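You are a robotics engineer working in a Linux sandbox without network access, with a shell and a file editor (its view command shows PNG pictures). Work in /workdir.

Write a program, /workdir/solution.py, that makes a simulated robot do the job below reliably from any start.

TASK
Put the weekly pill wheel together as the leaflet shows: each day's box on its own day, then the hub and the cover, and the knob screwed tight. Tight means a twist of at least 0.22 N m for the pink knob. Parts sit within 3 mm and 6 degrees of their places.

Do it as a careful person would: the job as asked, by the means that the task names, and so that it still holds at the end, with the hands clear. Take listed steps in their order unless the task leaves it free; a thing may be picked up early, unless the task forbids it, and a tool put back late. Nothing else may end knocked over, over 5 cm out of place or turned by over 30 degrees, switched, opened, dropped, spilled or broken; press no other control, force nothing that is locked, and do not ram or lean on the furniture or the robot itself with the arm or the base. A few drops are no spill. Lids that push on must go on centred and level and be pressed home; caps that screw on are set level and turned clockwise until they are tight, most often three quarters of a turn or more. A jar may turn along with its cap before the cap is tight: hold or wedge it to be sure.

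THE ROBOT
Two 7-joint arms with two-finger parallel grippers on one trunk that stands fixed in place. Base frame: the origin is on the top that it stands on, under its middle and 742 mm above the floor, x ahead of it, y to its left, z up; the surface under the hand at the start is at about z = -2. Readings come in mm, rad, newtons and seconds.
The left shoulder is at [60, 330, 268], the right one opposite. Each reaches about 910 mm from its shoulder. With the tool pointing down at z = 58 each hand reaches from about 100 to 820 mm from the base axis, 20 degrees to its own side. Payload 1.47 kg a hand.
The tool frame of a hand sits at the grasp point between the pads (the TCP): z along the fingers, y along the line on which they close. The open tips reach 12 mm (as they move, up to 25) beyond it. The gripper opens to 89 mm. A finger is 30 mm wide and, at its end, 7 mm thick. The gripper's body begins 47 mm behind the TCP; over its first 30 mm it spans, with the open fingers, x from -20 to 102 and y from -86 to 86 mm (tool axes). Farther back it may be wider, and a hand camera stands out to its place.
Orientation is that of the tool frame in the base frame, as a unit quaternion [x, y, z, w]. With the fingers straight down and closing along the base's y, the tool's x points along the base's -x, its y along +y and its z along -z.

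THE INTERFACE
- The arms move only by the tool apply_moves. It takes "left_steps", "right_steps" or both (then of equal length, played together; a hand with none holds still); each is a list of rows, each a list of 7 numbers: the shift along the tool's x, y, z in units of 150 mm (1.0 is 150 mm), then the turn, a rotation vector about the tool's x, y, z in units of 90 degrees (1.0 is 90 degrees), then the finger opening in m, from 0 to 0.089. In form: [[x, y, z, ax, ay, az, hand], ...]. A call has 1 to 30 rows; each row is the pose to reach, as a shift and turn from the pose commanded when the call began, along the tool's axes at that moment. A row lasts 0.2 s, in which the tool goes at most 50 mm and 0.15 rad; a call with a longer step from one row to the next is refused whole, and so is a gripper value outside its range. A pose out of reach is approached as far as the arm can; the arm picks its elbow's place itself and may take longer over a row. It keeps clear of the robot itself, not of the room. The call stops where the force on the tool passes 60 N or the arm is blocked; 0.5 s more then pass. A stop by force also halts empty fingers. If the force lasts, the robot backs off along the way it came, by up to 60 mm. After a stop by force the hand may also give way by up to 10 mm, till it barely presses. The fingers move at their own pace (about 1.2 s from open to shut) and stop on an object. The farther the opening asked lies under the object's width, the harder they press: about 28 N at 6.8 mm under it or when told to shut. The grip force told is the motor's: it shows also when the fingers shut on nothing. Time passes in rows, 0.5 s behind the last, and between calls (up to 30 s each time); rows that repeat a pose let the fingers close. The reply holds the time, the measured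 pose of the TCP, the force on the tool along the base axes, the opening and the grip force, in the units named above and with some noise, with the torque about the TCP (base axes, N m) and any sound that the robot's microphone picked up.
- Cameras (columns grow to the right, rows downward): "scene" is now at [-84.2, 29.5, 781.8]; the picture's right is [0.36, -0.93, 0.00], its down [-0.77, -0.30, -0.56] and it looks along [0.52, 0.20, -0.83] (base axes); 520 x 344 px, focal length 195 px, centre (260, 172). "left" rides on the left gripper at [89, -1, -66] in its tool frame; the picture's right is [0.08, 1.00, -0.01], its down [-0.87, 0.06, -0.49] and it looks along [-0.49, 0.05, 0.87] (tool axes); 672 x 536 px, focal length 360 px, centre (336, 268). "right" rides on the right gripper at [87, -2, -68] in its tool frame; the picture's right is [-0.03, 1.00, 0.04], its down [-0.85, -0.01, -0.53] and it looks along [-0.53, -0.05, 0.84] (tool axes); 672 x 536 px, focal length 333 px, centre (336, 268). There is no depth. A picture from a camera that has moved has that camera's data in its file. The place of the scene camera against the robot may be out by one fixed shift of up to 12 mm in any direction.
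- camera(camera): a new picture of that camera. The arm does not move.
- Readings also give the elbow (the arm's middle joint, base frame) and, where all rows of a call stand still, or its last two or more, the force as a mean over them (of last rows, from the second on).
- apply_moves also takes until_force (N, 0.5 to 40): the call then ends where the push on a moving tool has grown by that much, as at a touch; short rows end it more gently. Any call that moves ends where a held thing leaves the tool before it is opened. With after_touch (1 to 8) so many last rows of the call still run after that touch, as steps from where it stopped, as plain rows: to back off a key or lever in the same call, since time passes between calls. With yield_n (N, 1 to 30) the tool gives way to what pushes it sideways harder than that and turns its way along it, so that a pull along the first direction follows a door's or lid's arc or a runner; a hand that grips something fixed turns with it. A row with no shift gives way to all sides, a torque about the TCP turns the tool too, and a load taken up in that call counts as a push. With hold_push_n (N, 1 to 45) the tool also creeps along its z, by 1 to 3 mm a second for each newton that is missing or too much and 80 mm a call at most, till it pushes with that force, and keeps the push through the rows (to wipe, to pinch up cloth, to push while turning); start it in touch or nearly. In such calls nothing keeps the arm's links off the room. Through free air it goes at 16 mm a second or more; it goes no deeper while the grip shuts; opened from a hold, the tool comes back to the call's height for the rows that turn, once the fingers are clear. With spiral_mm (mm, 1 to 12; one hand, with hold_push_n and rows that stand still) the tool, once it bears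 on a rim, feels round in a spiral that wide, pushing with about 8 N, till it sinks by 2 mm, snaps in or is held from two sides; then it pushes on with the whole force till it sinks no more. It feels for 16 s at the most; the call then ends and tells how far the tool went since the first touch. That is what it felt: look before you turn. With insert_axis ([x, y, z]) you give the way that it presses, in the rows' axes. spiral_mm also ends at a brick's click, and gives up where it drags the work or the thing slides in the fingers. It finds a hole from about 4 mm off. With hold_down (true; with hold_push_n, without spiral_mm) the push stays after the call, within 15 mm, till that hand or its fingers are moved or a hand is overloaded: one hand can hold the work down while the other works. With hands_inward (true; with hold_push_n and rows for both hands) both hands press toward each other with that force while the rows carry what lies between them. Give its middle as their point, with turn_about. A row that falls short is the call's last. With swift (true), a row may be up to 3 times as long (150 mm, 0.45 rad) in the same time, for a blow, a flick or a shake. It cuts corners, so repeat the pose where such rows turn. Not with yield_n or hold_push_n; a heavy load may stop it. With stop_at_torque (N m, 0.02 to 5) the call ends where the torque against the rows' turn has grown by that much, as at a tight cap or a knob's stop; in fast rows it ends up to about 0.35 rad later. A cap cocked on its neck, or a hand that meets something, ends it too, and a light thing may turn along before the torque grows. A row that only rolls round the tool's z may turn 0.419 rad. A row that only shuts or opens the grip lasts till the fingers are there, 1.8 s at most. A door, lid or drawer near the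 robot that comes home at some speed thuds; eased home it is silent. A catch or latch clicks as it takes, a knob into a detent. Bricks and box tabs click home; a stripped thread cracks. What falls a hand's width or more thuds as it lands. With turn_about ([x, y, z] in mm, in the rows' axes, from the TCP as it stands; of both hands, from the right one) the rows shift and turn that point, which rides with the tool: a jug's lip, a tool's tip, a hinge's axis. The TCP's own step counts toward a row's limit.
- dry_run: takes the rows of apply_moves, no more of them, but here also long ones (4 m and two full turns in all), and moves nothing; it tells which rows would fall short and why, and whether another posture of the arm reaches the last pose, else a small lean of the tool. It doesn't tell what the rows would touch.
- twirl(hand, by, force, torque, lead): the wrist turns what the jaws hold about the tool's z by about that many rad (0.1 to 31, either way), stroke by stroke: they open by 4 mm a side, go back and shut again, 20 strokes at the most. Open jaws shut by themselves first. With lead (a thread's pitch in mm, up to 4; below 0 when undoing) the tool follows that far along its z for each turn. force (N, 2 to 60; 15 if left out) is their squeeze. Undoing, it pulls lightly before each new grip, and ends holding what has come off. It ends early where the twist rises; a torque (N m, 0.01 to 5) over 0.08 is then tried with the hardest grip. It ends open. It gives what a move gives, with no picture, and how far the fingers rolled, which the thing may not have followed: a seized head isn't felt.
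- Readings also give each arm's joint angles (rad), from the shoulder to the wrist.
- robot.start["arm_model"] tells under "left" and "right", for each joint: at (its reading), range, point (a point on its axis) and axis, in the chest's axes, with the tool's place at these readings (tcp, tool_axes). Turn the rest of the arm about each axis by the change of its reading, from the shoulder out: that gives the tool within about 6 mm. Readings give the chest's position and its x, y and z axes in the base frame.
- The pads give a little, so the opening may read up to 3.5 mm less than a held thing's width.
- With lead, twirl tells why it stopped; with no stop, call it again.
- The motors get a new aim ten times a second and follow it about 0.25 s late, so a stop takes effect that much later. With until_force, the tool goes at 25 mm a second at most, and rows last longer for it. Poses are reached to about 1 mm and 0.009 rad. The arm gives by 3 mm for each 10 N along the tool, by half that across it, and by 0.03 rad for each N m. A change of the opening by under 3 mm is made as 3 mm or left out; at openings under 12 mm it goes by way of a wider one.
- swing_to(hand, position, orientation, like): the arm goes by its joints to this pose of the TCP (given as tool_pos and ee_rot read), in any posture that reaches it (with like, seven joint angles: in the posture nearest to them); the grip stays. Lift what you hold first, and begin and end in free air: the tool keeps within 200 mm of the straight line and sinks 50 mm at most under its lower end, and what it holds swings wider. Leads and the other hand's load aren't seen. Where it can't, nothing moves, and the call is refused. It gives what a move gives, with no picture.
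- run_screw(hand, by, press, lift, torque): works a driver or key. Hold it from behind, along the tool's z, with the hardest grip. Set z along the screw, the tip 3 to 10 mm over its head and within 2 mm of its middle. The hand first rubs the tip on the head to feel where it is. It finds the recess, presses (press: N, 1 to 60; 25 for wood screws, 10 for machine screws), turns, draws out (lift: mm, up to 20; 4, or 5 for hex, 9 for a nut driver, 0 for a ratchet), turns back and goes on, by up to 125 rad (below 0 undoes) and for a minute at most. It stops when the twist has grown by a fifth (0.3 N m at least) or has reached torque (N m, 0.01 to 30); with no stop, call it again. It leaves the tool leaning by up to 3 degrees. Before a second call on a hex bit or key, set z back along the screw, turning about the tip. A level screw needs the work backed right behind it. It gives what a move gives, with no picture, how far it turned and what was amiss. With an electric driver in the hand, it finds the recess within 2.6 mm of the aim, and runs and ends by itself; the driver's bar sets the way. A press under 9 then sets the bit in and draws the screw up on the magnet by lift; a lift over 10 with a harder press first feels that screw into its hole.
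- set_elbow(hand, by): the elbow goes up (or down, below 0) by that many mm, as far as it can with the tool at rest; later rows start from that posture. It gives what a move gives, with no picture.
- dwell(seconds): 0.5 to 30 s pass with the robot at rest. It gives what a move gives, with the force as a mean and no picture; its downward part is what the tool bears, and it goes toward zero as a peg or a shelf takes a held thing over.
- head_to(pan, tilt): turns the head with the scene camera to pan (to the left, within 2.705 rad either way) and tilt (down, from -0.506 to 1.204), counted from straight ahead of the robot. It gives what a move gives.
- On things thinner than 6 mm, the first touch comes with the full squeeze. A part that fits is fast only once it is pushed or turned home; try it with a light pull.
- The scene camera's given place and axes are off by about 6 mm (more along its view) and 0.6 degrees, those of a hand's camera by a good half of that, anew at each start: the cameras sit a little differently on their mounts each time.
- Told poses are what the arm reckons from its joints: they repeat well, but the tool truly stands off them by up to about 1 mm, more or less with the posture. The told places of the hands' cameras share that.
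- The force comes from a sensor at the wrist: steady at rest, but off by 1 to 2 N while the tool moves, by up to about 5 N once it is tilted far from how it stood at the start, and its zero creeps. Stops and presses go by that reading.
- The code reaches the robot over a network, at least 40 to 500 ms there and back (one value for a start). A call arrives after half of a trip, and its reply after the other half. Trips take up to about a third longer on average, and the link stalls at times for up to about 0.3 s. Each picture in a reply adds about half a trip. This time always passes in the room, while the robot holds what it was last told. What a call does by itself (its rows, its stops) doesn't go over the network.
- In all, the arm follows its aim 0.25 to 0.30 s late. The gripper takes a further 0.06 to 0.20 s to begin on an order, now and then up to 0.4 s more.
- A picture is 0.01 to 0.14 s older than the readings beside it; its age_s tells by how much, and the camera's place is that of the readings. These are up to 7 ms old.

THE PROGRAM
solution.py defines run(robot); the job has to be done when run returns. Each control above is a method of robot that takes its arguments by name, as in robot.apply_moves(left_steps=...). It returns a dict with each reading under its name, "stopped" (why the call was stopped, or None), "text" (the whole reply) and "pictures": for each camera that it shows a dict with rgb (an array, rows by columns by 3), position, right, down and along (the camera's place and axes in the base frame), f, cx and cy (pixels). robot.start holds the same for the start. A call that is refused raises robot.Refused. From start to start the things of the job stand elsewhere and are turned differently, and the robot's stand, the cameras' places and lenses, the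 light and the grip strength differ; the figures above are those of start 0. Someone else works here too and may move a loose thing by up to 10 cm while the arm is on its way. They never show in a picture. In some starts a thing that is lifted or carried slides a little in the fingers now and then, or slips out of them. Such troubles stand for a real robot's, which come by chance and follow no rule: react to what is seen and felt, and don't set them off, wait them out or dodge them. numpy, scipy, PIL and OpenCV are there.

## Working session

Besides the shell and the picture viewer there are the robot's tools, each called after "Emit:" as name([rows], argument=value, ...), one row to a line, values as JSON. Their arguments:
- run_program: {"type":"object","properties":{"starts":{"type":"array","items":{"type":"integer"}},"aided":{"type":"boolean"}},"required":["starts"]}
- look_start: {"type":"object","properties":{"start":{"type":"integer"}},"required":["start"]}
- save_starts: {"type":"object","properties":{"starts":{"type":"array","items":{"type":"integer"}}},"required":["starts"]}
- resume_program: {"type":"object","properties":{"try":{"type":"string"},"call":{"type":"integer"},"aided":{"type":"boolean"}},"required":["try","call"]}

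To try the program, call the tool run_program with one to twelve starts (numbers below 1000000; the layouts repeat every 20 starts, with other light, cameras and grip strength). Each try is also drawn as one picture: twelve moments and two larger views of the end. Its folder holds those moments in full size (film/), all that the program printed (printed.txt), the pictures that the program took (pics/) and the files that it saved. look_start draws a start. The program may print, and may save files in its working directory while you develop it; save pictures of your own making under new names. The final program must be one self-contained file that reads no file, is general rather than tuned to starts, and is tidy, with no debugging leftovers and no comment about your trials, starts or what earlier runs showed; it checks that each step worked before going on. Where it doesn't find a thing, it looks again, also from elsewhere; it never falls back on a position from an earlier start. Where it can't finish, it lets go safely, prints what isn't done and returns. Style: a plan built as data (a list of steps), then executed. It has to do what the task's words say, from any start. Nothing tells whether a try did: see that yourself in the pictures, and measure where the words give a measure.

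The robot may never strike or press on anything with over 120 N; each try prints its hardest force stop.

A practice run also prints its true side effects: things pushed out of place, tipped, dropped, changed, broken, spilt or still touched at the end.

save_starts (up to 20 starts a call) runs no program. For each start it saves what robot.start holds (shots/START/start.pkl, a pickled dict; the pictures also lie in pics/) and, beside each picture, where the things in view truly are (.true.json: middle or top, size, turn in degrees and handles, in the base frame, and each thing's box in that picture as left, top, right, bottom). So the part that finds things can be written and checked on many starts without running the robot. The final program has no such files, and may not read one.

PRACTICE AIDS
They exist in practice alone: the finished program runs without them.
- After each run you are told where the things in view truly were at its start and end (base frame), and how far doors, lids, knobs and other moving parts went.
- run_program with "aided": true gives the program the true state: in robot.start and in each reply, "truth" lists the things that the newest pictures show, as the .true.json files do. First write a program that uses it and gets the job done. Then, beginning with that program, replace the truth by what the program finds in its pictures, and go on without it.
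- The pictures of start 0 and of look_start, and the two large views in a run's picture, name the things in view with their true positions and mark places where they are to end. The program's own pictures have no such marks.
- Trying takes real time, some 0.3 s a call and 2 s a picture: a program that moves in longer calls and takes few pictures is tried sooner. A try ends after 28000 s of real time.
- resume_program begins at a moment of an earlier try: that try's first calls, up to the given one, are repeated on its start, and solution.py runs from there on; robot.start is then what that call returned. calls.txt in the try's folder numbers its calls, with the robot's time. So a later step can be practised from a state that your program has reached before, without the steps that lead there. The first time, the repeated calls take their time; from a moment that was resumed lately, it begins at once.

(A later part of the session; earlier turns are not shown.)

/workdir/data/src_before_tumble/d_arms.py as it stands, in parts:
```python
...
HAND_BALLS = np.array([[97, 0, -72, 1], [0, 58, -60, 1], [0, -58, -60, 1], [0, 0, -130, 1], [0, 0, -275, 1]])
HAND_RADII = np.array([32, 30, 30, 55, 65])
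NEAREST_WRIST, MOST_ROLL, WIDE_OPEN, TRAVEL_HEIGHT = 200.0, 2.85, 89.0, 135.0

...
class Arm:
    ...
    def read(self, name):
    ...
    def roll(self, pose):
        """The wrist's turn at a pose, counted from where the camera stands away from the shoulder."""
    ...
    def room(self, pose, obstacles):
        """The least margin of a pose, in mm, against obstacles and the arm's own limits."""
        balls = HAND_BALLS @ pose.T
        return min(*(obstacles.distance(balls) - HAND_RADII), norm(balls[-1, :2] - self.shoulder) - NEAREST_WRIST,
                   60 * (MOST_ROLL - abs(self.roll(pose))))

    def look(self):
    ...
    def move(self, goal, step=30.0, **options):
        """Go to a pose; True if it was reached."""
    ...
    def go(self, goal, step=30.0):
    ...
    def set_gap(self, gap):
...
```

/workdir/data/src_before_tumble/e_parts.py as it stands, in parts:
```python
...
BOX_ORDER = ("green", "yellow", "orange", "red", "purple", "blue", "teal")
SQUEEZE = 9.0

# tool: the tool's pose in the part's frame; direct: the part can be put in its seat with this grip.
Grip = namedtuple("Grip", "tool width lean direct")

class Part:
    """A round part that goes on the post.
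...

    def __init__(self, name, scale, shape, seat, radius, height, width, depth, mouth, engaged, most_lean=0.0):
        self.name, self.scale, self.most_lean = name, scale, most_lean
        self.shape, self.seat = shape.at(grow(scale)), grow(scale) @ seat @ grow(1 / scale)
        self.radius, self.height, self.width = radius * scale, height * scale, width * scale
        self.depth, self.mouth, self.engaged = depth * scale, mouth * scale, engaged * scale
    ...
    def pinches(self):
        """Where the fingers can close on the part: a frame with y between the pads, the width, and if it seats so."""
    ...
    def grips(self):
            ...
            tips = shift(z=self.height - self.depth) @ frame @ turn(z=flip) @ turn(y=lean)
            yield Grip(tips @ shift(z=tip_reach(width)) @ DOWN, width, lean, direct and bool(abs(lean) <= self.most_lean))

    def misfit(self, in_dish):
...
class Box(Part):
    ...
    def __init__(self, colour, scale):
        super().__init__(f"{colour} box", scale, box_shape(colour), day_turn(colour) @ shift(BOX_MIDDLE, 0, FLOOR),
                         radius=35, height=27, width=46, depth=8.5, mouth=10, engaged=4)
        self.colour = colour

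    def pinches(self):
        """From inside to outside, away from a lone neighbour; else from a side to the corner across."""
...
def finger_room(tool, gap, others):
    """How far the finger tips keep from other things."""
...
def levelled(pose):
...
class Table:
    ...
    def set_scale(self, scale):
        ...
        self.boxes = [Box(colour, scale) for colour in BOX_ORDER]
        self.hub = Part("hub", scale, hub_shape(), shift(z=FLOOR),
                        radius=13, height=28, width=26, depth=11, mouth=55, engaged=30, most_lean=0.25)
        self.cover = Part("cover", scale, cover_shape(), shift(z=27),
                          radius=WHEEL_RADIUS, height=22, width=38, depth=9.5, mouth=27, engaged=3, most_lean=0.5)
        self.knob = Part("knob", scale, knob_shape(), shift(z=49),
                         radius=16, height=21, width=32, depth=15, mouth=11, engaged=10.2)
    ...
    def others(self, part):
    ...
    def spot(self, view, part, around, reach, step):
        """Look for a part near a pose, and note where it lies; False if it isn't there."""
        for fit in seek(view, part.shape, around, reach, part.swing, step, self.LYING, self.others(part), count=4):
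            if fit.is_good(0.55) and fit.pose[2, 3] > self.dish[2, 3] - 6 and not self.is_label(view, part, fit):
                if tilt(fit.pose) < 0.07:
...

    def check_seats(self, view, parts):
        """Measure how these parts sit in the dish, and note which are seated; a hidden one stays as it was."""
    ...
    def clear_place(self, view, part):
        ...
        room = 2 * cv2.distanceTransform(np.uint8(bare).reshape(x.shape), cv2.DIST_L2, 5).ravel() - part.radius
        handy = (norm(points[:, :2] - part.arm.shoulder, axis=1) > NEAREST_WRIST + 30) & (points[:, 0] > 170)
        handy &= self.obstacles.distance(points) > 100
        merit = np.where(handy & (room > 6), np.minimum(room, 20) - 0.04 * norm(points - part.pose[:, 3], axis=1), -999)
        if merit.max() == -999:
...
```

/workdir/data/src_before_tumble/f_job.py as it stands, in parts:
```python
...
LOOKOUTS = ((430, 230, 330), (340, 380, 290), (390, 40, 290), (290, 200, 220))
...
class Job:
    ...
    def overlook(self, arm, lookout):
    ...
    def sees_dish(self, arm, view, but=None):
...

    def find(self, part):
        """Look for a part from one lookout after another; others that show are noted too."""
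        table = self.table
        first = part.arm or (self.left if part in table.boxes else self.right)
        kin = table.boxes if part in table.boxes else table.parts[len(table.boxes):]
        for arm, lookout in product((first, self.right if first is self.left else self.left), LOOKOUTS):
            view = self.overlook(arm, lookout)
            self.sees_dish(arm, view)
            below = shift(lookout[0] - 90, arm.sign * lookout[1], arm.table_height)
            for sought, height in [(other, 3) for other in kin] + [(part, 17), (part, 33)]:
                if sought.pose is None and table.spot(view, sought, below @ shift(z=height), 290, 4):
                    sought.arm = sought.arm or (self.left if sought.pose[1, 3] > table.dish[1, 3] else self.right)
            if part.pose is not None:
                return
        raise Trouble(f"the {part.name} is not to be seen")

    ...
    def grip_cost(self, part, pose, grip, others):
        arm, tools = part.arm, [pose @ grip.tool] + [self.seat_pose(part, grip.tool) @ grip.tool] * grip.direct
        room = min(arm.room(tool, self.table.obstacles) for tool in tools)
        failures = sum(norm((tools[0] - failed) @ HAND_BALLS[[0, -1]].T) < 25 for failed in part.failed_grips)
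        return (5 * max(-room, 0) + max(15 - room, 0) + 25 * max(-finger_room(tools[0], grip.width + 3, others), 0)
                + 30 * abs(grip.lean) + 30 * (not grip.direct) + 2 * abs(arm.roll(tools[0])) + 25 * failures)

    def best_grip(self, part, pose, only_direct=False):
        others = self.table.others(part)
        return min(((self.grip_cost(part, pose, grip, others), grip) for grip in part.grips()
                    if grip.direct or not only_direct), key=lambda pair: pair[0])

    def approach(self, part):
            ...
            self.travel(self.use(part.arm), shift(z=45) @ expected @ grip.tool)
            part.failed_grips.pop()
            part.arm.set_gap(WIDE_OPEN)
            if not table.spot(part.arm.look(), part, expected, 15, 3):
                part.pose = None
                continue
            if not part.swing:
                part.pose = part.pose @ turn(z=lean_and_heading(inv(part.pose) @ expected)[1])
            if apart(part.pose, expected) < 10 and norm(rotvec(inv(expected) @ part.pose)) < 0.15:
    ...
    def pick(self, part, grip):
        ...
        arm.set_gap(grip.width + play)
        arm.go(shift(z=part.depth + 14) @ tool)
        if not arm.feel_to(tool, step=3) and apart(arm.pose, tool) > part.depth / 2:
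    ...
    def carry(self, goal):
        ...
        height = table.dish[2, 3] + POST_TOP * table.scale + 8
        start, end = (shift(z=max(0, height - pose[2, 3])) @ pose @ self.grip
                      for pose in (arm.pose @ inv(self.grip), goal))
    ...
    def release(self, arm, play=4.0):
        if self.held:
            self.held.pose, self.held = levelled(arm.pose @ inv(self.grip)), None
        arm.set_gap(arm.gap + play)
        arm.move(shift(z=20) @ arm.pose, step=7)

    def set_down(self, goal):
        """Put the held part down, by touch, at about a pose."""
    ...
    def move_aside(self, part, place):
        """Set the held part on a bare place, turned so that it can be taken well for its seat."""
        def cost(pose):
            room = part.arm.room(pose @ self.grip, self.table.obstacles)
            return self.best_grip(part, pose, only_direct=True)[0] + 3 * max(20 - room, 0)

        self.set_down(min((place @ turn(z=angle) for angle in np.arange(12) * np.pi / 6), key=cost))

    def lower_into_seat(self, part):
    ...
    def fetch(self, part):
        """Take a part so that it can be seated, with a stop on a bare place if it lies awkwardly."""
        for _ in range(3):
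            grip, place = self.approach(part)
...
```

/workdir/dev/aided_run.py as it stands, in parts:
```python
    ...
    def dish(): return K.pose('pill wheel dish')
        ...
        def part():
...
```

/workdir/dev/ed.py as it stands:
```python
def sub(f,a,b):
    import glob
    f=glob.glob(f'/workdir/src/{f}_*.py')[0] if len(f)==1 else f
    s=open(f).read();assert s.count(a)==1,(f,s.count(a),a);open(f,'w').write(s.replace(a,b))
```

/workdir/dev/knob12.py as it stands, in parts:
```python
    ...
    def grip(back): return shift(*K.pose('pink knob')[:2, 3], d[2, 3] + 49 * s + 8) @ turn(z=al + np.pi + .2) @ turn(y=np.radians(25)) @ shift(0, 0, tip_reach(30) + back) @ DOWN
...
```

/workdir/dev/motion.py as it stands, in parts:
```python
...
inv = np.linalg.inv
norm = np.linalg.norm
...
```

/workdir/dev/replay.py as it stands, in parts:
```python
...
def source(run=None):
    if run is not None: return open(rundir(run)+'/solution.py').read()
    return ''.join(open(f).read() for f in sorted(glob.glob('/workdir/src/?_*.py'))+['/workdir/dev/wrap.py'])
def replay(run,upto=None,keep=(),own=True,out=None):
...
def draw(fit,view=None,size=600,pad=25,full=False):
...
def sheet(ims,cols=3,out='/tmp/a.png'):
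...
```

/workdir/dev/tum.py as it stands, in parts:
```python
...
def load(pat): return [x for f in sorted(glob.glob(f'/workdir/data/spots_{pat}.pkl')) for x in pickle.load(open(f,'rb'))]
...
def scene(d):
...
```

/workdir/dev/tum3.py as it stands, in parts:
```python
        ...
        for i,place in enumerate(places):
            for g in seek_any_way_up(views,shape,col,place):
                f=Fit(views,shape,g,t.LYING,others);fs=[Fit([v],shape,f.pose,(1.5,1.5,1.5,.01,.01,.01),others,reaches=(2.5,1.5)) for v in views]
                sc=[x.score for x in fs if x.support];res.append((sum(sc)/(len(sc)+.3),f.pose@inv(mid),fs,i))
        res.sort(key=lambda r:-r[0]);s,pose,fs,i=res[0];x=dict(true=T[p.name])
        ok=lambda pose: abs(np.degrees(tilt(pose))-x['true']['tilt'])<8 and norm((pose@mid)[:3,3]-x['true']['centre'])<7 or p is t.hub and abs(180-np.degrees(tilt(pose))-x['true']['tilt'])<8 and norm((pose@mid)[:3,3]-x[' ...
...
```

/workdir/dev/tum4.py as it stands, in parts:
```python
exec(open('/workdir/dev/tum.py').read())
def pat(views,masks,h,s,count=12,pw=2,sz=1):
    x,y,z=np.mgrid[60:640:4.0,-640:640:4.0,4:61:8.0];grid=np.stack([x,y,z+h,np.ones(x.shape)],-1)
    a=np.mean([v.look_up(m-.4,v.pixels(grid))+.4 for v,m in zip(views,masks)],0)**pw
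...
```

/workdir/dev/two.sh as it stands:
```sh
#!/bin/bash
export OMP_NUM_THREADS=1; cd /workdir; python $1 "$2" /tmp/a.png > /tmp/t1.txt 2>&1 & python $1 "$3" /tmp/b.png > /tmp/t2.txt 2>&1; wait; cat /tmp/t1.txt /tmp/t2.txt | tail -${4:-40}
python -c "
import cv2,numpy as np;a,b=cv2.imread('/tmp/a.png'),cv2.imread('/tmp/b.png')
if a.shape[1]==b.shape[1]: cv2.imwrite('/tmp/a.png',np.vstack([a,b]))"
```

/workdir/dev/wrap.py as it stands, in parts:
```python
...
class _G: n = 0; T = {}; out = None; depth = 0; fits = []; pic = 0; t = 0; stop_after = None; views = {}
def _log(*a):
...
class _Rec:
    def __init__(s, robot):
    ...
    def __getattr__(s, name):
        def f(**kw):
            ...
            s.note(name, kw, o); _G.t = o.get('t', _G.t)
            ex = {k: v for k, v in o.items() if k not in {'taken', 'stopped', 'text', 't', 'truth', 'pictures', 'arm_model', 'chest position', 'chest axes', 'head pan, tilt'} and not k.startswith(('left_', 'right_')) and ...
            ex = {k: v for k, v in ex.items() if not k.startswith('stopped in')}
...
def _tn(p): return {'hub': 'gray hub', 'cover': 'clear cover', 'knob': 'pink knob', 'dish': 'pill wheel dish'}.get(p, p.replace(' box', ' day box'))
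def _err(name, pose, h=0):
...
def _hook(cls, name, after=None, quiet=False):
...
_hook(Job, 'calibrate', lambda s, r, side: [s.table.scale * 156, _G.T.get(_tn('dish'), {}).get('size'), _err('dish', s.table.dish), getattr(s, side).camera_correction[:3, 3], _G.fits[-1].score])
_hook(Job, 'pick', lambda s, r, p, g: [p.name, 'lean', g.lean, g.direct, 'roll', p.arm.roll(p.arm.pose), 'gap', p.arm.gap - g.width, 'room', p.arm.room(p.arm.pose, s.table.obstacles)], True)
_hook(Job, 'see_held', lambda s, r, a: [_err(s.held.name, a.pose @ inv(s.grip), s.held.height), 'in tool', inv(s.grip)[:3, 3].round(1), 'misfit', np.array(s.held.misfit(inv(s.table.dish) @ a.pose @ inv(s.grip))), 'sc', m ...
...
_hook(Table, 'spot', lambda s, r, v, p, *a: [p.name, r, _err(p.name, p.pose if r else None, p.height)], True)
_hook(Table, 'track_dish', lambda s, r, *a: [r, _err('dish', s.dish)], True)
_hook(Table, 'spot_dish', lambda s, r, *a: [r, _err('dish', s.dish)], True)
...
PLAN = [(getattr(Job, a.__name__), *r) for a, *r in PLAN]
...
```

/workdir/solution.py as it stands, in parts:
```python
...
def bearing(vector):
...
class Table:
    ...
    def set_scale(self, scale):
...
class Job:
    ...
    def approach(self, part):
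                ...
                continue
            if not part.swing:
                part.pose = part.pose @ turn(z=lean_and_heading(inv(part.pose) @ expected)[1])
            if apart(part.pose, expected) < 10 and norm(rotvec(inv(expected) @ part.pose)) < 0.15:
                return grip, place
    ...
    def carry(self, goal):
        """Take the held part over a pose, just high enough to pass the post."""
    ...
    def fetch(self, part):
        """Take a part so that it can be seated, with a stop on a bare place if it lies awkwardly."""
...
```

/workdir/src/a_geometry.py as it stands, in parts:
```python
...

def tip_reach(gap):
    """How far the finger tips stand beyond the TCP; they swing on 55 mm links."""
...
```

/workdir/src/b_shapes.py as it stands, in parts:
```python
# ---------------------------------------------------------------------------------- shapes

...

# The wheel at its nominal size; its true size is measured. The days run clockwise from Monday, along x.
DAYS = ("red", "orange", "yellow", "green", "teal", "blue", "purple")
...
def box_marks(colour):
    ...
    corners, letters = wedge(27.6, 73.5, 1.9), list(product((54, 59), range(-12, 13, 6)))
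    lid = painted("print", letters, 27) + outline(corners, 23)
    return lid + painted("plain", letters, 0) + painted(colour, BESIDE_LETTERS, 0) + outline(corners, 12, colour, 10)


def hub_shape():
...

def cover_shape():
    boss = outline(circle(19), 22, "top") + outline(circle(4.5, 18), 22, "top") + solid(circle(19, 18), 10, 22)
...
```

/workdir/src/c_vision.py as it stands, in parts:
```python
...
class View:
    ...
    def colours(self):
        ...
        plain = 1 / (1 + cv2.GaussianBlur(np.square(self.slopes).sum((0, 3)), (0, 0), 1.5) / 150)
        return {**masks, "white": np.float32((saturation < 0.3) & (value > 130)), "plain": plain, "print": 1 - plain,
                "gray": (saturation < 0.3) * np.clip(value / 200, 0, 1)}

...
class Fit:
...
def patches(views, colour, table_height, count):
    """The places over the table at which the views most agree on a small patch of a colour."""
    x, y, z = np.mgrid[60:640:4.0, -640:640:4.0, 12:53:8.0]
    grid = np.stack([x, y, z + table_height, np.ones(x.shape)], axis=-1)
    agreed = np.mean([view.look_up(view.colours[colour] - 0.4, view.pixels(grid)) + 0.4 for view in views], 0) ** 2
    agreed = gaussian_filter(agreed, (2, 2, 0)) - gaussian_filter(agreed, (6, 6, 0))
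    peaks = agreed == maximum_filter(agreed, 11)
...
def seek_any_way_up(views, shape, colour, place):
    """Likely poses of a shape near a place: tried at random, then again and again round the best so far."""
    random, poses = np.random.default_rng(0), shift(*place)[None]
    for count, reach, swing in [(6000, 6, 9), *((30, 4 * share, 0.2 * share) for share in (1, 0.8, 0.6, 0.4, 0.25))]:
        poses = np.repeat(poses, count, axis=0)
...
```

```bash
cd /workdir && python - <<'E'
exec(open('/workdir/dev/ed.py').read())
sub('c','''        return {**masks, "white": np.float32((saturation < 0.3) & (value > 130)), "plain": plain, "print": 1 - plain,
                "gray": (saturation < 0.3) * np.clip(value / 200, 0, 1)}''','''        edgy, aligned = (cv2.GaussianBlur(table, (0, 0), 9) for table in (norm(self.grain, axis=2), self.grain))
        return {**masks, "white": np.float32((saturation < 0.3) & (value > 130)), "plain": plain, "print": 1 - plain,
                "gray": (saturation < 0.3) * np.minimum(3 * (edgy - norm(aligned, axis=2)), 1)}''')
sub('c','''12:53:8.0]''','''4:61:8.0]''')
sub('c','''for view in views], 0) ** 2
    agreed = gaussian_filter(agreed, (2, 2, 0)) - gaussian_filter(agreed, (6, 6, 0))''','''for view in views], 0) ** 3
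    agreed = gaussian_filter(agreed, (3, 3, 1)) - gaussian_filter(agreed, (12, 12, 1))''')
sub('c','''[(6000, 6, 9), *((30, 4 * share, 0.2 * share) for share in (1, 0.8, 0.6, 0.4, 0.25))]''','''[(12000, 8, 9), *((30, 4 * share, 0.2 * share) for share in np.linspace(1, 0.2, 7))]''')
sub('dev/tum3.py','''            for g in seek_any_way_up(views,shape,col,place):
                f=Fit(views,shape,g,t.LYING,others);''','''            for g in [g@turn(x=a) for g in seek_any_way_up(views,shape,col,place) for a in (0,np.pi)]:
                f=Fit(views,shape,g,t.LYING,others)
                if abs((others+solid(circle(2000,4),-99,t.dish[2,3])).distance(shape.at(f.pose).edges[:,0]).min()-10)>14: continue
                if np.mean(others.distance(shape.at(f.pose).edges[:,0])<-1)>.08: continue
                ''')
sub('dev/tum3.py','''        res.sort(''','''        if not res: print(d,p.name,'none');continue
        res.sort(''')
E
time dev/two.sh dev/tum3.py '20[235]' '2[01][890]'
```

```text
ora180#0:57/31 red0#0:62/41 pur90#0:58/38 blu90#0:60/31 tea18#0:69/47 hub0#1:77/0 kno90#0:79/47 ora180#0:57/26 red178#0:64/37 pur0#0:68/46 blu90#0:61/46 tea90#0:65/11 hub22#0:68/0 kno0#0:70/61 gre13#0:53/36 yel90#0:58/0 ora14#0:63/43 red90#0:60/9 pur90#0:61/0 blu32#0:66/36 tea180#0:66/55 hub0#0:74/36 kno180#0:71/61
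208 pur #0 0.41/0.40 tilt   4/  0 err [ 0.  1. -1.] ['59/74', '61/86', '45/74', '56/83'] [  6. 386. 430. 318.] 11s
209 hub #1 0.00/0.32 tilt 169/ 90 err [-2. -3. -2.] ['40/100', '28/100', '37/100', '0/0'] [423.  14. 102. 350.] 17s
209 kno #0 0.42/0.41 tilt  87/ 90 err [ 1.  1. -3.] ['55/93', '44/89', '43/83', '57/100'] [  1. 140. 421. 535.] 12s
210 hub #0 0.00/0.33 tilt  54/ 90 err [-112.  340.   14.] ['37/100', '0/0', '43/100', '28/100'] [366. 153. 302. 262.] 17s
210 kno #2 0.45/0.44 tilt   1/  0 err [-0.  1.  0.] ['69/47', '83/49', '77/100', '0/0'] [213. 266.  11. 152.] 13s
ora11#0:59/43 red14#0:58/40 blu10#0:71/50 tea90#0:55/0 hub90#1:61/0 kno154#1:74/62 gre18#0:50/36 yel159#0:61/39 ora0#0:57/40 red90#0:48/15 pur0#0:56/37 blu90#0:53/0 tea0#0:55/39 yel0#0:60/36 ora180#0:73/38 red167#0:62/32 pur0#0:59/45 blu161#0:66/38 tea180#0:65/40
real	4m48.778s
user	9m16.650s
sys	0m10.319s
```

```bash
cd /workdir && cat > dev/tum5.py <<'E'
exec(open('/workdir/dev/tum.py').read())
ims=[]
for d in sorted(glob.glob('runs/050_start2[01][90]')):
    t,V,T=scene(d);p=t.hub;views=V['right'];mid=shift(z=p.height/2);shape=(p.shape+outline(circle(6,18),0).at(grow(p.scale))).at(inv(mid));c=T['hub']['centre']
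    print(norm(patches(views,'gray',t.dish[2,3],12)-c,axis=1).round())
    def sc(g):
        f=Fit(views,shape,g,t.LYING);fs=[Fit([v],shape,f.pose,(1.5,1.5,1.5,.01,.01,.01),reaches=(2.5,1.5)) for v in views];s=[x.score for x in fs if x.support];return sum(s)/(len(s)+.3),f,fs
    for gs in ([shift(*c)@turn(z=a)@turn(x=np.pi/2) for a in np.arange(0,3.1,.2)],seek_any_way_up(views,shape,'gray',c)):
        s,f,fs=max(map(sc,gs),key=lambda r:r[0]);print(round(s,2),np.degrees(tilt(f.pose)).round(),sum(likeness(v,shape,'gray',np.array([f.pose,gs[0]]),1.2) for v in views));ims+=[draw(x,v,150,15) for x,v in zip(fs,views)]
sheet(ims,8)
E
python dev/tum5.py
```

```text
[423.  14. 102. 350. 152. 543. 187. 355. 152. 175. 271. 600.]
0.43 92.0 [1.71 1.66]
0.46 89.0 [1.82 1.96]
[366. 153. 302. 262.  13. 665. 362. 530. 622. 422. 336. 413.]
0.76 90.0 [1.88 1.73]
0.76 90.0 [1.91 1.99]
```

View /tmp/a.png

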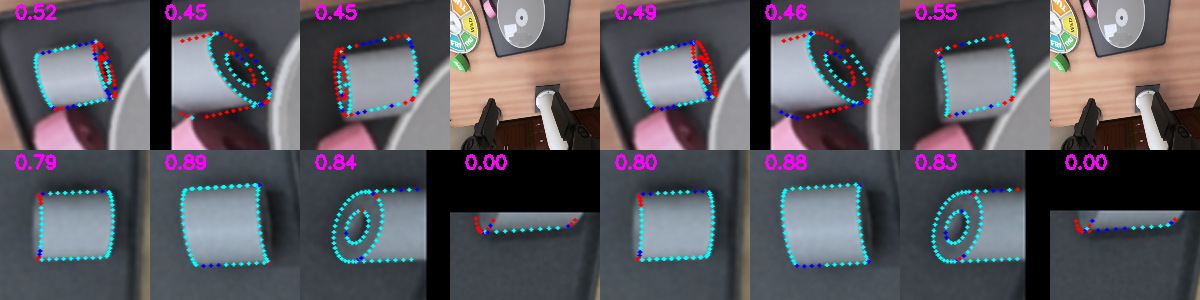

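```bash
cd /workdir && python - <<'E'
exec(open('/workdir/dev/ed.py').read())
# shapes
sub('b','''    lid = painted("print", letters, 27) + outline(corners, 23)
    return lid + painted("plain", letters, 0) + painted(colour, BESIDE_LETTERS, 0) + outline(corners, 12, colour, 10)
''','''    lid = painted("print", letters, 27) + outline(corners, 23)
    bottom = painted("plain", letters, 0) + painted(colour, BESIDE_LETTERS, 0)
    return (lid + bottom + outline(corners, 12, colour, spacing=10)).at(shift(-BOX_MIDDLE))
''')
sub('b','''def cover_shape():''','''def hub_marks():
    return outline(circle(6, 18), 0)


def cover_shape():''')
sub('a','''# ---------------------------------------------------------------------------------- shapes''' if '- shapes' in open('src/a_geometry.py').read() else '''def tip_reach(gap):''','''def drawn_back(tool, distance):
    """A hand's pose moved upward as steeply as it can be without its pads going sideways."""
    return shift(*distance * unit(UP - tool[2, 1] * tool[:3, 1])) @ tool


def tip_reach(gap):''')
# vision
sub('c','''    random, poses = np.random.default_rng(0), shift(*place)[None]''','''    random, poses = np.random.default_rng(int(views[0].image.sum())), shift(*place)[None]''')
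# arms
sub('d','''NEAREST_WRIST, MOST_ROLL, WIDE_OPEN, TRAVEL_HEIGHT = 200.0, 2.85, 89.0, 135.0''','''HAND_LEANS = np.array([turn(y=0.11 * step) for step in range(-10, 5)] + [turn(x=0.8), turn(x=-0.8)]) @ DOWN
NEAREST_WRIST, MOST_ROLL, MOST_LEAN, WIDE_OPEN, TRAVEL_HEIGHT = 200.0, 2.85, 1.3, 89.0, 135.0''')
sub('d','''        balls = HAND_BALLS @ pose.T
''','''        balls, inward = HAND_BALLS @ pose.T, pose[:2, 2] @ unit(self.shoulder - pose[:2, 3])
''')
sub('d','''60 * (MOST_ROLL - abs(self.roll(pose))))''','''60 * (MOST_ROLL - abs(self.roll(pose))), 60 * (MOST_LEAN - tilt(pose @ DOWN)), 150 * (0.65 - inward))''')
# parts
sub('e','''# tool: the tool's pose in the part's frame; direct: the part can be put in its seat with this grip.
Grip = namedtuple("Grip", "tool width lean direct")''','''TUMBLED = 0.5

# tool: the tool's pose in the part's frame; direct: the part can be put in its seat with this grip.
Grip = namedtuple("Grip", "tool width depth direct")''')
sub('e','''SQUEEZE = 9.0

TUMBLED = 0.5''','''SQUEEZE, TUMBLED = 9.0, 0.5''')
sub('e','''    def __init__(self, name, scale, shape, seat, radius, height, width, depth, mouth, engaged, most_lean=0.0):
        self.name, self.scale, self.most_lean = name, scale, most_lean
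        self.shape, self.seat = shape.at(grow(scale)), grow(scale) @ seat @ grow(1 / scale)
''','''    def __init__(self, name, colour, scale, shape, marks, seat, radius, height, width, depth, mouth, engaged, most_lean=0):
        self.name, self.colour, self.scale, self.most_lean = name, colour, scale, most_lean
        self.shape, self.marks = shape.at(grow(scale)), marks.at(grow(scale))
        self.seat, self.middle = grow(scale) @ seat @ grow(1 / scale), shift(z=height * scale / 2)
''')
sub('e','''            yield Grip(tips @ shift(z=tip_reach(width)) @ DOWN, width, lean, direct and bool(abs(lean) <= self.most_lean))
''','''            yield Grip(tips @ shift(z=tip_reach(width)) @ DOWN, width, self.depth, direct and abs(lean) <= self.most_lean)

    def righting_grips(self):
        """Grips from all round, across the part's width or its height, that reach just past its middle."""
        across = [(turn(*rotvec(frame)), width) for frame, width, direct in self.pinches() if direct]
        across.append((turn(x=np.pi / 2), self.height))
        for (frame, width), flip, lean in product(across, (0, np.pi), np.arange(-14, 15) * 0.22):
            tips = self.middle @ frame @ turn(z=flip) @ turn(y=lean) @ shift(z=-2)
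            yield Grip(tips @ shift(z=tip_reach(width)) @ DOWN, width, self.radius, False)

    def foot(self, pose):
        """The height of the part's lowest point."""
        return min(pose[2, 3], *self.shape.edges[:, 0] @ pose[2])

    def most_upright(self, tool):
        """The part standing on the origin, as nearly upright as a leaning hand gets it with this grip."""
        pose = max(HAND_LEANS @ turn(*-rotvec(tool)), key=lambda pose: pose[2, 2]) @ inv(self.middle)
        return shift(z=-self.foot(pose)) @ pose
''')
sub('e','''        super().__init__(f"{colour} box", scale, box_shape(colour), day_turn(colour) @ shift(BOX_MIDDLE, 0, FLOOR),
                         radius=35, height=27, width=46, depth=8.5, mouth=10, engaged=4)
        self.colour = colour
''','''        seat = day_turn(colour) @ shift(BOX_MIDDLE, 0, FLOOR)
        super().__init__(f"{colour} box", colour, scale, box_shape(colour), box_marks(colour), seat,
                         radius=35, height=27, width=46, depth=8.5, mouth=10, engaged=4)
''')
sub('e','''Part("hub", scale, hub_shape(),''','''Part("hub", "gray", scale, hub_shape(), hub_marks(),''')
sub('e','''Part("cover", scale, cover_shape(),''','''Part("cover", None, scale, cover_shape(), Shape(),''')
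sub('e','''Part("knob", scale, knob_shape(),''','''Part("knob", "pink", scale, knob_shape(), knob_marks(),''')
sub('e','''        for fit in seek(view, part.shape, around, reach, part.swing, step, self.LYING, self.others(part), count=4):
            if fit.is_good(0.55) and''','''        if tilt(around) > TUMBLED:
            fit = max((Fit([view], part.shape + part.marks, shift(x, y) @ around, (3, 3, 3, 0.05, 0.05, 0.05),
                           self.others(part)) for x, y in product((-3, 0, 3), repeat=2)), key=lambda fit: fit.score)
            part.pose = fit.pose
            return fit.is_good(0.4, 0.6)
        for fit in seek(view, part.shape, around, reach, part.swing, step, self.LYING, self.others(part), count=4):
            if fit.is_good(0.55) and''')
sub('e','''    def check_seats(self, view, parts):''','''    def spot_any_way_up(self, views, part):
        """Look for a part that may have tumbled, in views from several sides; False if it isn't in them."""
        shape, others = (part.shape + part.marks).at(inv(part.middle)), self.others(part) + ground(self.dish[2, 3])

        def merit(pose):
            gaps = others.distance(shape.edges[:, 0] @ pose.T)
            if gaps.min() > 24 or np.mean(gaps < -2.5) > 0.06:
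                return 0
            fits = [Fit([view], shape, pose, (1.5, 1.5, 1.5), others, reaches=(2.5, 1.5)) for view in views]
            return sum(fit.score for fit in fits) / (sum(fit.support > 0 for fit in fits) + 0.3) + 0.02 * pose[2, 2]

        guesses = [self.dish @ part.seat @ part.middle]
        for place in patches(views, part.colour, self.dish[2, 3], 7):
            guesses += seek_any_way_up(views, shape, part.colour, place)
        best = max((Fit(views, shape, guess @ flip, self.LYING, others).pose
                    for guess, flip in product(guesses, (np.eye(4), DOWN))), key=merit)
        part.pose = best @ inv(part.middle) if merit(best) > 0.38 else None
        return part.pose is not None

    def check_seats(self, view, parts):''')
sub('b','''# The wheel at its nominal size''','''def ground(height):
    return Shape(solids=[np.array([[0, 0, 1, -height]])])


# The wheel at its nominal size''')
# job
sub('f','''        """Look for a part from one lookout after another; others that show are noted too."""
        table = self.table
        first = part.arm or (self.left if part in table.boxes else self.right)
        kin = table.boxes if part in table.boxes else table.parts[len(table.boxes):]
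        for arm, lookout in product((first, self.right if first is self.left else self.left), LOOKOUTS):
            view = self.overlook(arm, lookout)
            self.sees_dish(arm, view)
            below = shift(lookout[0] - 90, arm.sign * lookout[1], arm.table_height)
            for sought, height in [(other, 3) for other in kin] + [(part, 17), (part, 33)]:
                if sought.pose is None and table.spot(view, sought, below @ shift(z=height), 290, 4):
                    sought.arm = sought.arm or (self.left if sought.pose[1, 3] > table.dish[1, 3] else self.right)
            if part.pose is not None:
                return
''','''        """Look for a part from one lookout after another, and note others that show. A lost one may have tumbled."""
        table = self.table
        first = part.arm or (self.left if part in table.boxes else self.right)
        kin = table.boxes if part in table.boxes else table.parts[len(table.boxes):]
        for arm in (first, self.right if first is self.left else self.left):
            views = self.look_round(arm)
            if part.arm and part.colour:
                views = list(views)
                if table.spot_any_way_up(views, part):
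                    return
            for view, lookout in zip(views, LOOKOUTS):
                below = shift(lookout[0] - 90, arm.sign * lookout[1], arm.table_height)
                for sought, height in [(other, 3) for other in kin] + [(part, 17), (part, 33)]:
                    if sought.pose is None and table.spot(view, sought, below @ shift(z=height), 290, 4):
                        sought.arm = sought.arm or (self.left if sought.pose[1, 3] > table.dish[1, 3] else self.right)
                if part.pose is not None:
                    return
''')
sub('f','''    def find(self, part):''','''    def look_round(self, arm):
        for lookout in LOOKOUTS:
            view = self.overlook(arm, lookout)
            self.sees_dish(arm, view)
            yield view

    def find(self, part):''')
sub('f','''        room = min(arm.room(tool, self.table.obstacles) for tool in tools)
''','''        room = min(arm.room(tool, self.table.obstacles) for tool in tools)
        clash = max(-finger_room(tools[0], grip.width + 3, others), -0.2 * arm.room(tools[0], others), 0)
''')
sub('f','''        return (5 * max(-room, 0) + max(15 - room, 0) + 25 * max(-finger_room(tools[0], grip.width + 3, others), 0)
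                + 30 * abs(grip.lean) + 30 * (not grip.direct) + 2 * abs(arm.roll(tools[0])) + 25 * failures)
''','''        return (5 * max(-room, 0) + max(15 - room, 0) + 25 * clash + 25 * failures + 30 * (not grip.direct)
                + 30 * tilt(tools[0] @ DOWN) + 2 * abs(arm.roll(tools[0])) + 50 * tilt(part.most_upright(grip.tool)))
''')
sub('f','''        others = self.table.others(part)
        return min(((self.grip_cost(part, pose, grip, others), grip) for grip in part.grips()
''','''        others = self.table.others(part) + ground(part.foot(pose))
        grips = part.righting_grips() if tilt(pose) > TUMBLED else part.grips()
        return min(((self.grip_cost(part, pose, grip, others), grip) for grip in grips
''')
sub('f','''            part.failed_grips.pop()
            part.arm.set_gap(WIDE_OPEN)
            if not table.spot(part.arm.look(), part, expected, 15, 3):
                part.pose = None
                continue
''','''            part.arm.set_gap(WIDE_OPEN)
            if not table.spot(part.arm.look(), part, expected, 15, 3):
                part.pose = None
                continue
            part.failed_grips.pop()
''')
sub('f','''arm.go(shift(z=part.depth + 14) @ tool)''','''arm.go(drawn_back(tool, grip.depth + 14))''')
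sub('f','''shift(z=max(0, height - pose[2, 3])) @ pose @ self.grip''','''shift(z=max(0, height - self.held.foot(pose))) @ pose @ self.grip''')
sub('f','''            self.held.pose, self.held = levelled(arm.pose @ inv(self.grip)), None
        arm.set_gap(arm.gap + play)
        arm.move(shift(z=20) @ arm.pose, step=7)
''','''            pose = arm.pose @ inv(self.grip)
            self.held.pose, play = (None, 16) if tilt(pose) > TUMBLED else (levelled(pose), play)
            self.held = None
        arm.set_gap(arm.gap + play)
        arm.move(drawn_back(arm.pose, 12 + 2 * play), step=7)
''')
sub('f','''        """Set the held part on a bare place, turned so that it can be taken well for its seat."""
        def cost(pose):
            room = part.arm.room(pose @ self.grip, self.table.obstacles)
            return self.best_grip(part, pose, only_direct=True)[0] + 3 * max(20 - room, 0)

        self.set_down(min((place @ turn(z=angle) for angle in np.arange(12) * np.pi / 6), key=cost))
''','''        """Set the held part on a bare place, as upright as can be and turned so that it can be taken for its seat."""
        standing, obstacles = part.most_upright(self.grip), self.table.obstacles + self.table.others(part)

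        def cost(pose):
            room = part.arm.room(pose @ standing @ self.grip, obstacles)
            return min(self.best_grip(part, pose, only_direct=True)[0], 60) + 3 * max(20 - room, 0)

        self.set_down(min((place @ turn(z=angle) for angle in np.arange(12) * np.pi / 6), key=cost) @ standing)
''')
sub('f','''        """Take a part so that it can be seated, with a stop on a bare place if it lies awkwardly."""
        for _ in range(3):''','''        """Take a part so that it can be seated, with stops on a bare place if it lies awkwardly."""
        for _ in range(5):''')
sub('dev/wrap.py',"'lean', g.lean,","'lean', tilt(p.arm.pose @ DOWN), 'w', round(g.width), 'to', tilt(p.most_upright(g.tool)),")
sub('dev/wrap.py',"_hook(Table, 'track_dish'","_hook(Table, 'spot_any_way_up', lambda s, r, v, p: [p.name, r, _err(p.name, p.pose, p.height)], True)\n_hook(Table, 'track_dish'")
E
grep -n "def drawn_back" -B3 -A8 src/*.py | head -30
```

```text
src/a_geometry.py-77-    return shift(x, y, z) @ turn(z=heading) @ DOWN
src/a_geometry.py-78-
src/a_geometry.py-79-
src/a_geometry.py:80:def drawn_back(tool, distance):
src/a_geometry.py-81-    """A hand's pose moved upward as steeply as it can be without its pads going sideways."""
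src/a_geometry.py-82-    return shift(*distance * unit(UP - tool[2, 1] * tool[:3, 1])) @ tool
src/a_geometry.py-83-
src/a_geometry.py-84-
src/a_geometry.py-85-def tip_reach(gap):
src/a_geometry.py-86-    """How far the finger tips stand beyond the TCP; they swing on 55 mm links."""
src/a_geometry.py-87-    return np.sqrt(55.0 ** 2 - (gap / 2 - 9.0) ** 2) - 30.0
src/a_geometry.py-88-
```

```bash
cd /workdir && python - <<'E'
exec(open('/workdir/dev/ed.py').read())
sub('e','''        part.pose = best @ inv(part.middle) if''','''        if not part.swing:
            best = best @ turn(z=bearing(best[2]))
        part.pose = best @ inv(part.middle) if''')
E
cat > dev/right.py <<'E'
import glob as _glob
def restore(job):
    for f in _glob.glob('/workdir/runs/050_*/scene.pkl'):
        S = _pk.load(open(f, 'rb'))
        if np.allclose(S['views'][-1]['pic']['position'], job.link.readings['pictures']['left']['position'], atol=.5): break
    else: raise SystemExit
    t = job.table; t.set_scale(S['scale']); t.dish, t.first_dish, t.leaflet_pose, t.leaflet = S['dish'], S['first'], S['leaflet'], Shape(solids=S['lsolids']); _G.T.update(S['truth'])
    for p, (a, b, side) in zip(t.parts, S['parts']): p.pose, p.in_dish, p.arm = a, b, side and getattr(job, side)
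    for a, (c, h) in zip((job.left, job.right), S['arms']): a.camera_correction, a.table_height, a.is_calibrated = c, h, True
def righting(job):
    t = job.table; lost = [p for p in t.parts if p.pose is None]; true = lambda p: _G.T[_tn(p.name)]
    for a in (job.right, job.left):
        views = list(job.look_round(a))
        for p in lost:
            if p.arm is a: t.spot_any_way_up(views, p)
    for p in sorted(lost, key=lambda p: (p.arm.side, -true(p)['centre'][2])):
        t0, n = true(p)['tilt'], 0
        if t0 < 15: continue
        for n in range(3):
            try:
                job.fetch(p); job.carry(p.pose); r = true(p)['tilt']; job.set_down(p.pose); break
            except Trouble as e: _log('TROUBLE', e); job.recover(); r = 'FAILED'
        print(p.name, t0, '->', r, 'troubles', n)
PLAN[:] = [(restore,), (righting,)]
E
python - <<'E'
import pickle,glob,base64,zlib
out=[]
for f in glob.glob('/workdir/runs/050_*/scene.pkl'):
    S=pickle.load(open(f,'rb'));S['views']=[{'pic':{'position':S['views'][-1]['pic']['position']}}];out.append(S)
s=open('/workdir/dev/right.py').read().replace("for f in _glob.glob('/workdir/runs/050_*/scene.pkl'):\n        S = _pk.load(open(f, 'rb'))\n","for S in _pk.loads(%r):\n"%pickle.dumps(out))
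open('/workdir/dev/right2.py','w').write(s)
E
cat > dev/mk2.sh <<'E'
#!/bin/bash
cd /workdir; cat src/?_*.py dev/wrap.py "$@" > solution.py; python -m py_compile solution.py && python -m pyflakes solution.py
E
chmod +x dev/mk2.sh; dev/mk2.sh dev/right2.py
```

```text
python3.13: No module named pyflakes
```

Emit:
resume_program(try="050_start202", call=199, aided=true)

```text
start 202: the program crashed; ended at 427 s after 27 calls; force stops 0; side effects: pw sun is still touched; picture: runs/051_start202/film.png
truly, at the start (base frame, mm): pill wheel dish middle [384.0, 11.0, 26.0], turned -85.0 degrees; red day box middle [259.0, 174.0, 12.0], turned 139.0 degrees; orange day box middle [322.0, 362.0, 12.0], turned -56.0 degrees; yellow day box middle [412.0, 213.0, 12.0], turned 153.0 degrees; green day box middle [340.0, 283.0, 12.0], turned 167.0 degrees; teal day box middle [255.0, 270.0, 12.0], turned 112.0 degrees; blue day box middle [401.0, 334.0, 12.0], turned -24.0 degrees; purple day box middle [341.0, 200.0, 12.0], turned -88.0 degrees; gray hub middle [258.0, -317.0, 13.0], turned -44.0 degrees; clear cover middle [360.0, -199.0, 10.0], turned 40.0 degrees; pink knob middle [387.0, -317.0, 10.0], turned -57.0 degrees; day box tray middle [337.0, 277.0, 0.0], turned -86.0 degrees; pill wheel leaflet middle [599.0, 53.0, 127.0], turned -91.0 degrees; cover tray middle [343.0, -240.0, 0.0], turned -98.0 degrees; blue pajama top middle [326.0, 550.0, 24.0], its own corners (two of the hem, then the upper outer ends) [[350.0, 560.0, 6.0], [327.0, 568.0, -4.0], [261.0, 635.0, -5.0], [358.0, 451.0, 10.0]], the middle of its top edge [275.0, 529.0, -4.0], 22% lying open
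truly, at the end (base frame, mm): pill wheel dish middle [384.0, 10.0, 26.0], turned -86.0 degrees; red day box middle [198.0, 89.0, 9.0], turned -62.0 degrees; orange day box middle [241.0, 15.0, 9.0], turned 148.0 degrees; yellow day box middle [392.0, 62.0, 14.0], turned 172.0 degrees; green day box middle [429.0, 37.0, 14.0], turned 120.0 degrees; teal day box middle [306.0, 111.0, 15.0], turned 131.0 degrees; blue day box middle [419.0, 177.0, 19.0], turned 110.0 degrees; purple day box middle [341.0, 44.0, 26.0], turned -22.0 degrees; gray hub middle [377.0, -86.0, 9.0], turned -47.0 degrees; clear cover middle [360.0, -199.0, 10.0], turned 40.0 degrees; pink knob middle [423.0, -311.0, 15.0], turned 100.0 degrees; day box tray middle [336.0, 277.0, 0.0], turned -86.0 degrees; pill wheel leaflet middle [599.0, 53.0, 127.0], turned -91.0 degrees; cover tray middle [343.0, -240.0, 0.0], turned -98.0 degrees
Traceback (most recent call last):
  File "solution.py", line 1491, in run
    try: _run(_Rec(robot))
         ~~~~^^^^^^^^^^^^^
  File "solution.py", line 1403, in run
    action(job, *arguments)
    ~~~~~~^^^^^^^^^^^^^^^^^
  File "solution.py", line 1512, in righting
    job.fetch(p); job.carry(p.pose); r = true(p)['tilt']; job.set_down(p.pose); break
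    ~~~~~~~~~^^^
  File "solution.py", line 1176, in fetch
    self.move_aside(part, place)
    ~~~~~~~~~~~~~~~^^^^^^^^^^^^^
  File "solution.py", line 1452, in f
    try: r = g(self, *a, **k)
             ~^^^^^^^^^^^^^^^
  File "solution.py", line 1094, in move_aside
    self.set_down(min((place @ turn(z=angle) for angle in np.arange(12) * np.pi / 6), key=cost) @ standing)
                  ~~~^^^^^^^^^^^^^^^^^^^^^^^^^^^^^^^^^^^^^^^^^^^^^^^^^^^^^^^^^^^^^^^^^^^^^^^^^^
  File "solution.py", line 1092, in cost
    return min(self.best_grip(part, pose, only_direct=True)[0], 60) + 3 * max(20 - room, 0)
               ~~~~~~~~~~~~~~^^^^^^^^^^^^^^^^^^^^^^^^^^^^^^
  File "solution.py", line 1002, in best_grip
    return min(((self.grip_cost(part, pose, grip, others), grip) for grip in grips
  File "solution.py", line 1002, in <genexpr>
    return min(((self.grip_cost(part, pose, grip, others), grip) for grip in grips
                 ~~~~~~~~~~~~~~^^^^^^^^^^^^^^^^^^^^^^^^^^
  File "solution.py", line 992, in grip_cost
    arm, tools = part.arm, [pose @ grip.tool] + [self.seat_pose(part, grip.tool) @ grip.tool] * grip.direct
                                                ~~~~~~~~~~~~~~~~~~~~~~~~~~~~~~~~~~~~~~~~~~~~~~^~~~~~~~~~~~~
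TypeError: can't multiply sequence by non-int of type 'numpy.bool'
```

```bash
cd /workdir && python - <<'E'
exec(open('/workdir/dev/ed.py').read())
sub('e','''            yield Grip(tips @ shift(z=tip_reach(width)) @ DOWN, width, self.depth, direct and abs(lean) <= self.most_lean)
''','''            direct = direct and bool(abs(lean) <= self.most_lean)
            yield Grip(tips @ shift(z=tip_reach(width)) @ DOWN, width, self.depth, direct)
''')
E
sed -i 's/ && python -m pyflakes solution.py//' dev/mk2.sh; dev/mk2.sh dev/right2.py
cat > dev/rl.sh <<'E'
#!/bin/bash
d=$(ls -dt /workdir/runs/${1:-*}* | head -1); grep -E "spot|pick|TROUBLE|REFUSED|#|clear_place" $d/log.txt | grep -v "spot_dish" | sed -E 's/ +/ /g; s/ box//; s/scores ([0-9/]+).*/\1/; s/apply_moves stopped in //; s/\((left|right) hand\)//; s/spot_any_way_up/ANY/; s/True at \[[^]]*\]//' | cut -c1-150 | tail -n +${2:-1} | head -${3:-70}
E
chmod +x dev/rl.sh
```

```text
(no output)
```

Emit:
resume_program(try="050_start202", call=199, aided=true)

```text
start 202: the program ran to its end; ended at 750 s after 189 calls; force stops 0; side effects: none; picture: runs/052_start202/film.png
truly, at the start (base frame, mm): pill wheel dish middle [384.0, 11.0, 26.0], turned -85.0 degrees; red day box middle [259.0, 174.0, 12.0], turned 139.0 degrees; orange day box middle [322.0, 362.0, 12.0], turned -56.0 degrees; yellow day box middle [412.0, 213.0, 12.0], turned 153.0 degrees; green day box middle [340.0, 283.0, 12.0], turned 167.0 degrees; teal day box middle [255.0, 270.0, 12.0], turned 112.0 degrees; blue day box middle [401.0, 334.0, 12.0], turned -24.0 degrees; purple day box middle [341.0, 200.0, 12.0], turned -88.0 degrees; gray hub middle [258.0, -317.0, 13.0], turned -44.0 degrees; clear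 cover middle [360.0, -199.0, 10.0], turned 40.0 degrees; pink knob middle [387.0, -317.0, 10.0], turned -57.0 degrees; day box tray middle [337.0, 277.0, 0.0], turned -86.0 degrees; pill wheel leaflet middle [599.0, 53.0, 127.0], turned -91.0 degrees; cover tray middle [343.0, -240.0, 0.0], turned -98.0 degrees; blue pajama top middle [326.0, 550.0, 24.0], its own corners (two of the hem, then the upper outer ends) [[350.0, 560.0, 6.0], [327.0, 568.0, -4.0], [261.0, 635.0, -5.0], [358.0, 451.0, 10.0]], the middle of its top edge [275.0, 529.0, -4.0], 22% lying open
truly, at the end (base frame, mm): pill wheel dish middle [384.0, 10.0, 26.0], turned -86.0 degrees; red day box middle [198.0, 89.0, 9.0], turned -62.0 degrees; orange day box middle [179.0, -188.0, 9.0], turned -151.0 degrees; yellow day box middle [392.0, 62.0, 14.0], turned 172.0 degrees; green day box middle [429.0, 37.0, 14.0], turned 120.0 degrees; teal day box middle [307.0, 110.0, 15.0], turned 131.0 degrees; blue day box middle [390.0, 285.0, 12.0], turned -91.0 degrees; purple day box middle [325.0, 215.0, 12.0], turned -2.0 degrees; gray hub middle [377.0, -86.0, 9.0], turned -47.0 degrees; clear cover middle [360.0, -199.0, 10.0], turned 40.0 degrees; pink knob middle [360.0, -322.0, 10.0], turned 150.0 degrees; cover tray middle [343.0, -240.0, 0.0], turned -98.0 degrees; day box tray middle [336.0, 277.0, 0.0], turned -86.0 degrees; blue pajama top middle [326.0, 550.0, 23.0], its own corners (two of the hem, then the upper outer ends) [[350.0, 560.0, 6.0], [327.0, 568.0, -4.0], [261.0, 634.0, -5.0], [358.0, 451.0, 10.0]], the middle of its top edge [276.0, 529.0, -4.0], 21% lying open; pill wheel leaflet middle [599.0, 53.0, 127.0], turned -91.0 degrees
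purple box 90 -> 0 troubles 0
blue box 90 -> 0 troubles 0
teal box 18 -> 18 troubles 0
orange box 180 -> 0 troubles 0
knob 90 -> 0 troubles 0
the pill wheel is put together
```

```bash
cd /workdir && dev/rl.sh
```

```text
 9 ANY hub  tilt 0.5/0 err [-0. -1.2 1. ] 86/100
 9 ANY knob  tilt 90.7/90 err [-1. -0.8 19.3] yaw 100.0 89/100
 18 ANY orange  tilt 179.3/180 err [-0.6 0.6 29. ] 179.4 72/91
 18 ANY red  tilt 0.5/0 err [-0.8 -0.1 -0.6] -0.8 77/100
 18 ANY purple  tilt 88.8/90 err [ 0.2 0.2 32.2] -84.7 72/92
 18 ANY blue  tilt 90.4/90 err [ 0.6 -0.8 39.4] 90.6 70/100
 18 ANY teal  tilt 17.8/18 err [-0.3 -0.4 11.6] -2.5 91/100
 20 clear_place [330. 204. -2.14]
 23 spot purple  tilt 89.9/90 err [ 2. -1. 34.5] -89.4 76/99
 27 pick purple lean 0.04 w 28 to 0.77 False roll 0.39 gap -0.37 room 75.84
 31 # row 5 : touch 
 43 ANY purple  tilt 0.5/0 err [-0.1 -0.5 0.7] -0.7 98/95
 46 spot purple  tilt 0.0/0 err [-0.7 -0.6 -0.2] -0.7 85/100
 50 pick purple lean 0.01 w 48 to 0.00 True roll 0.35 gap -0.33 room 77.64
 53 # row 7 : touch 
 59 clear_place [390. 282. -2.18]
 62 spot blue  tilt 90.1/90 err [ 1.2 0.4 39. ] 89.1 81/96
 66 pick blue lean 0.51 w 48 to 0.22 False roll -2.44 gap -0.33 room 24.44
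 71 # row 6 : touch 
 78 spot blue  tilt 5.4/0 err [-0. -0.1 -0.3] -0.5 80/100
 82 pick blue lean 0.09 w 48 to 0.00 True roll -1.42 gap 0.17 room 69.96
 85 # row 7 : touch 
 92 spot teal  tilt 17.7/18 err [-0.4 0.1 11.6] -2.4 89/100
 96 pick teal lean 0.31 w 48 to 0.00 True roll -0.13 gap -0.33 room 59.50
 99 # row 6 : touch 
 105 clear_place [194. -78. -2.18]
 108 spot orange  tilt 179.1/180 err [-1.1 1. 28.3] 179.0 79/98
 112 pick orange lean 0.29 w 48 to 1.76 False roll 0.47 gap 0.17 room 58.81
 117 # row 12 : touch 
 129 ANY orange  tilt 87.9/90 err [-0.9 0.1 38.6] 88.3 90/81
 131 clear_place [ 178. -186. -2.25]
 134 spot orange  tilt 90.1/90 err [ 0.9 0.8 38.8] 89.2 85/96
 138 pick orange lean 0.51 w 48 to 0.22 False roll -1.45 gap -0.33 room 28.89
 142 # row 11 : touch 
 149 spot orange  tilt 0.0/0 err [-0.4 -0.8 -0.8] -0.4 90/100
 153 pick orange lean 0.00 w 48 to 0.00 True roll 1.85 gap -0.33 room 44.53
 156 # row 7 : touch 
 162 clear_place [ 360. -322. -2.25]
 165 spot knob  tilt 90.8/90 err [-0.8 -0.6 17.4] yaw 100.0 90/100
 169 pick knob lean 0.49 w 34 to 0.00 False roll 0.11 gap -0.42 room 27.79
 173 # row 4 : touch 
 180 spot knob  tilt 0.0/0 err [-0.3 -0.3 -0.3] yaw 151.0 87/100
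 184 pick knob lean 0.00 w 34 to 0.00 True roll -0.03 gap -0.42 room 77.83
 187 # row 6 : touch 
```

```bash
cd /workdir && python - <<'E'
exec(open('/workdir/dev/ed.py').read())
sub('e','''        handy = (norm(points[:, :2] - part.arm.shoulder, axis=1) > NEAREST_WRIST + 30) & (points[:, 0] > 170)
        handy &= self.obstacles.distance(points) > 100
''','''        reach = norm(points[:, :2] - part.arm.shoulder, axis=1)
        handy = (reach > NEAREST_WRIST + 30) & (reach < 500) & (points[:, 0] > 170)
        handy &= self.obstacles.distance(points) > 100
''')
E
dev/mk2.sh dev/right2.py
```

```text
(no output)
```

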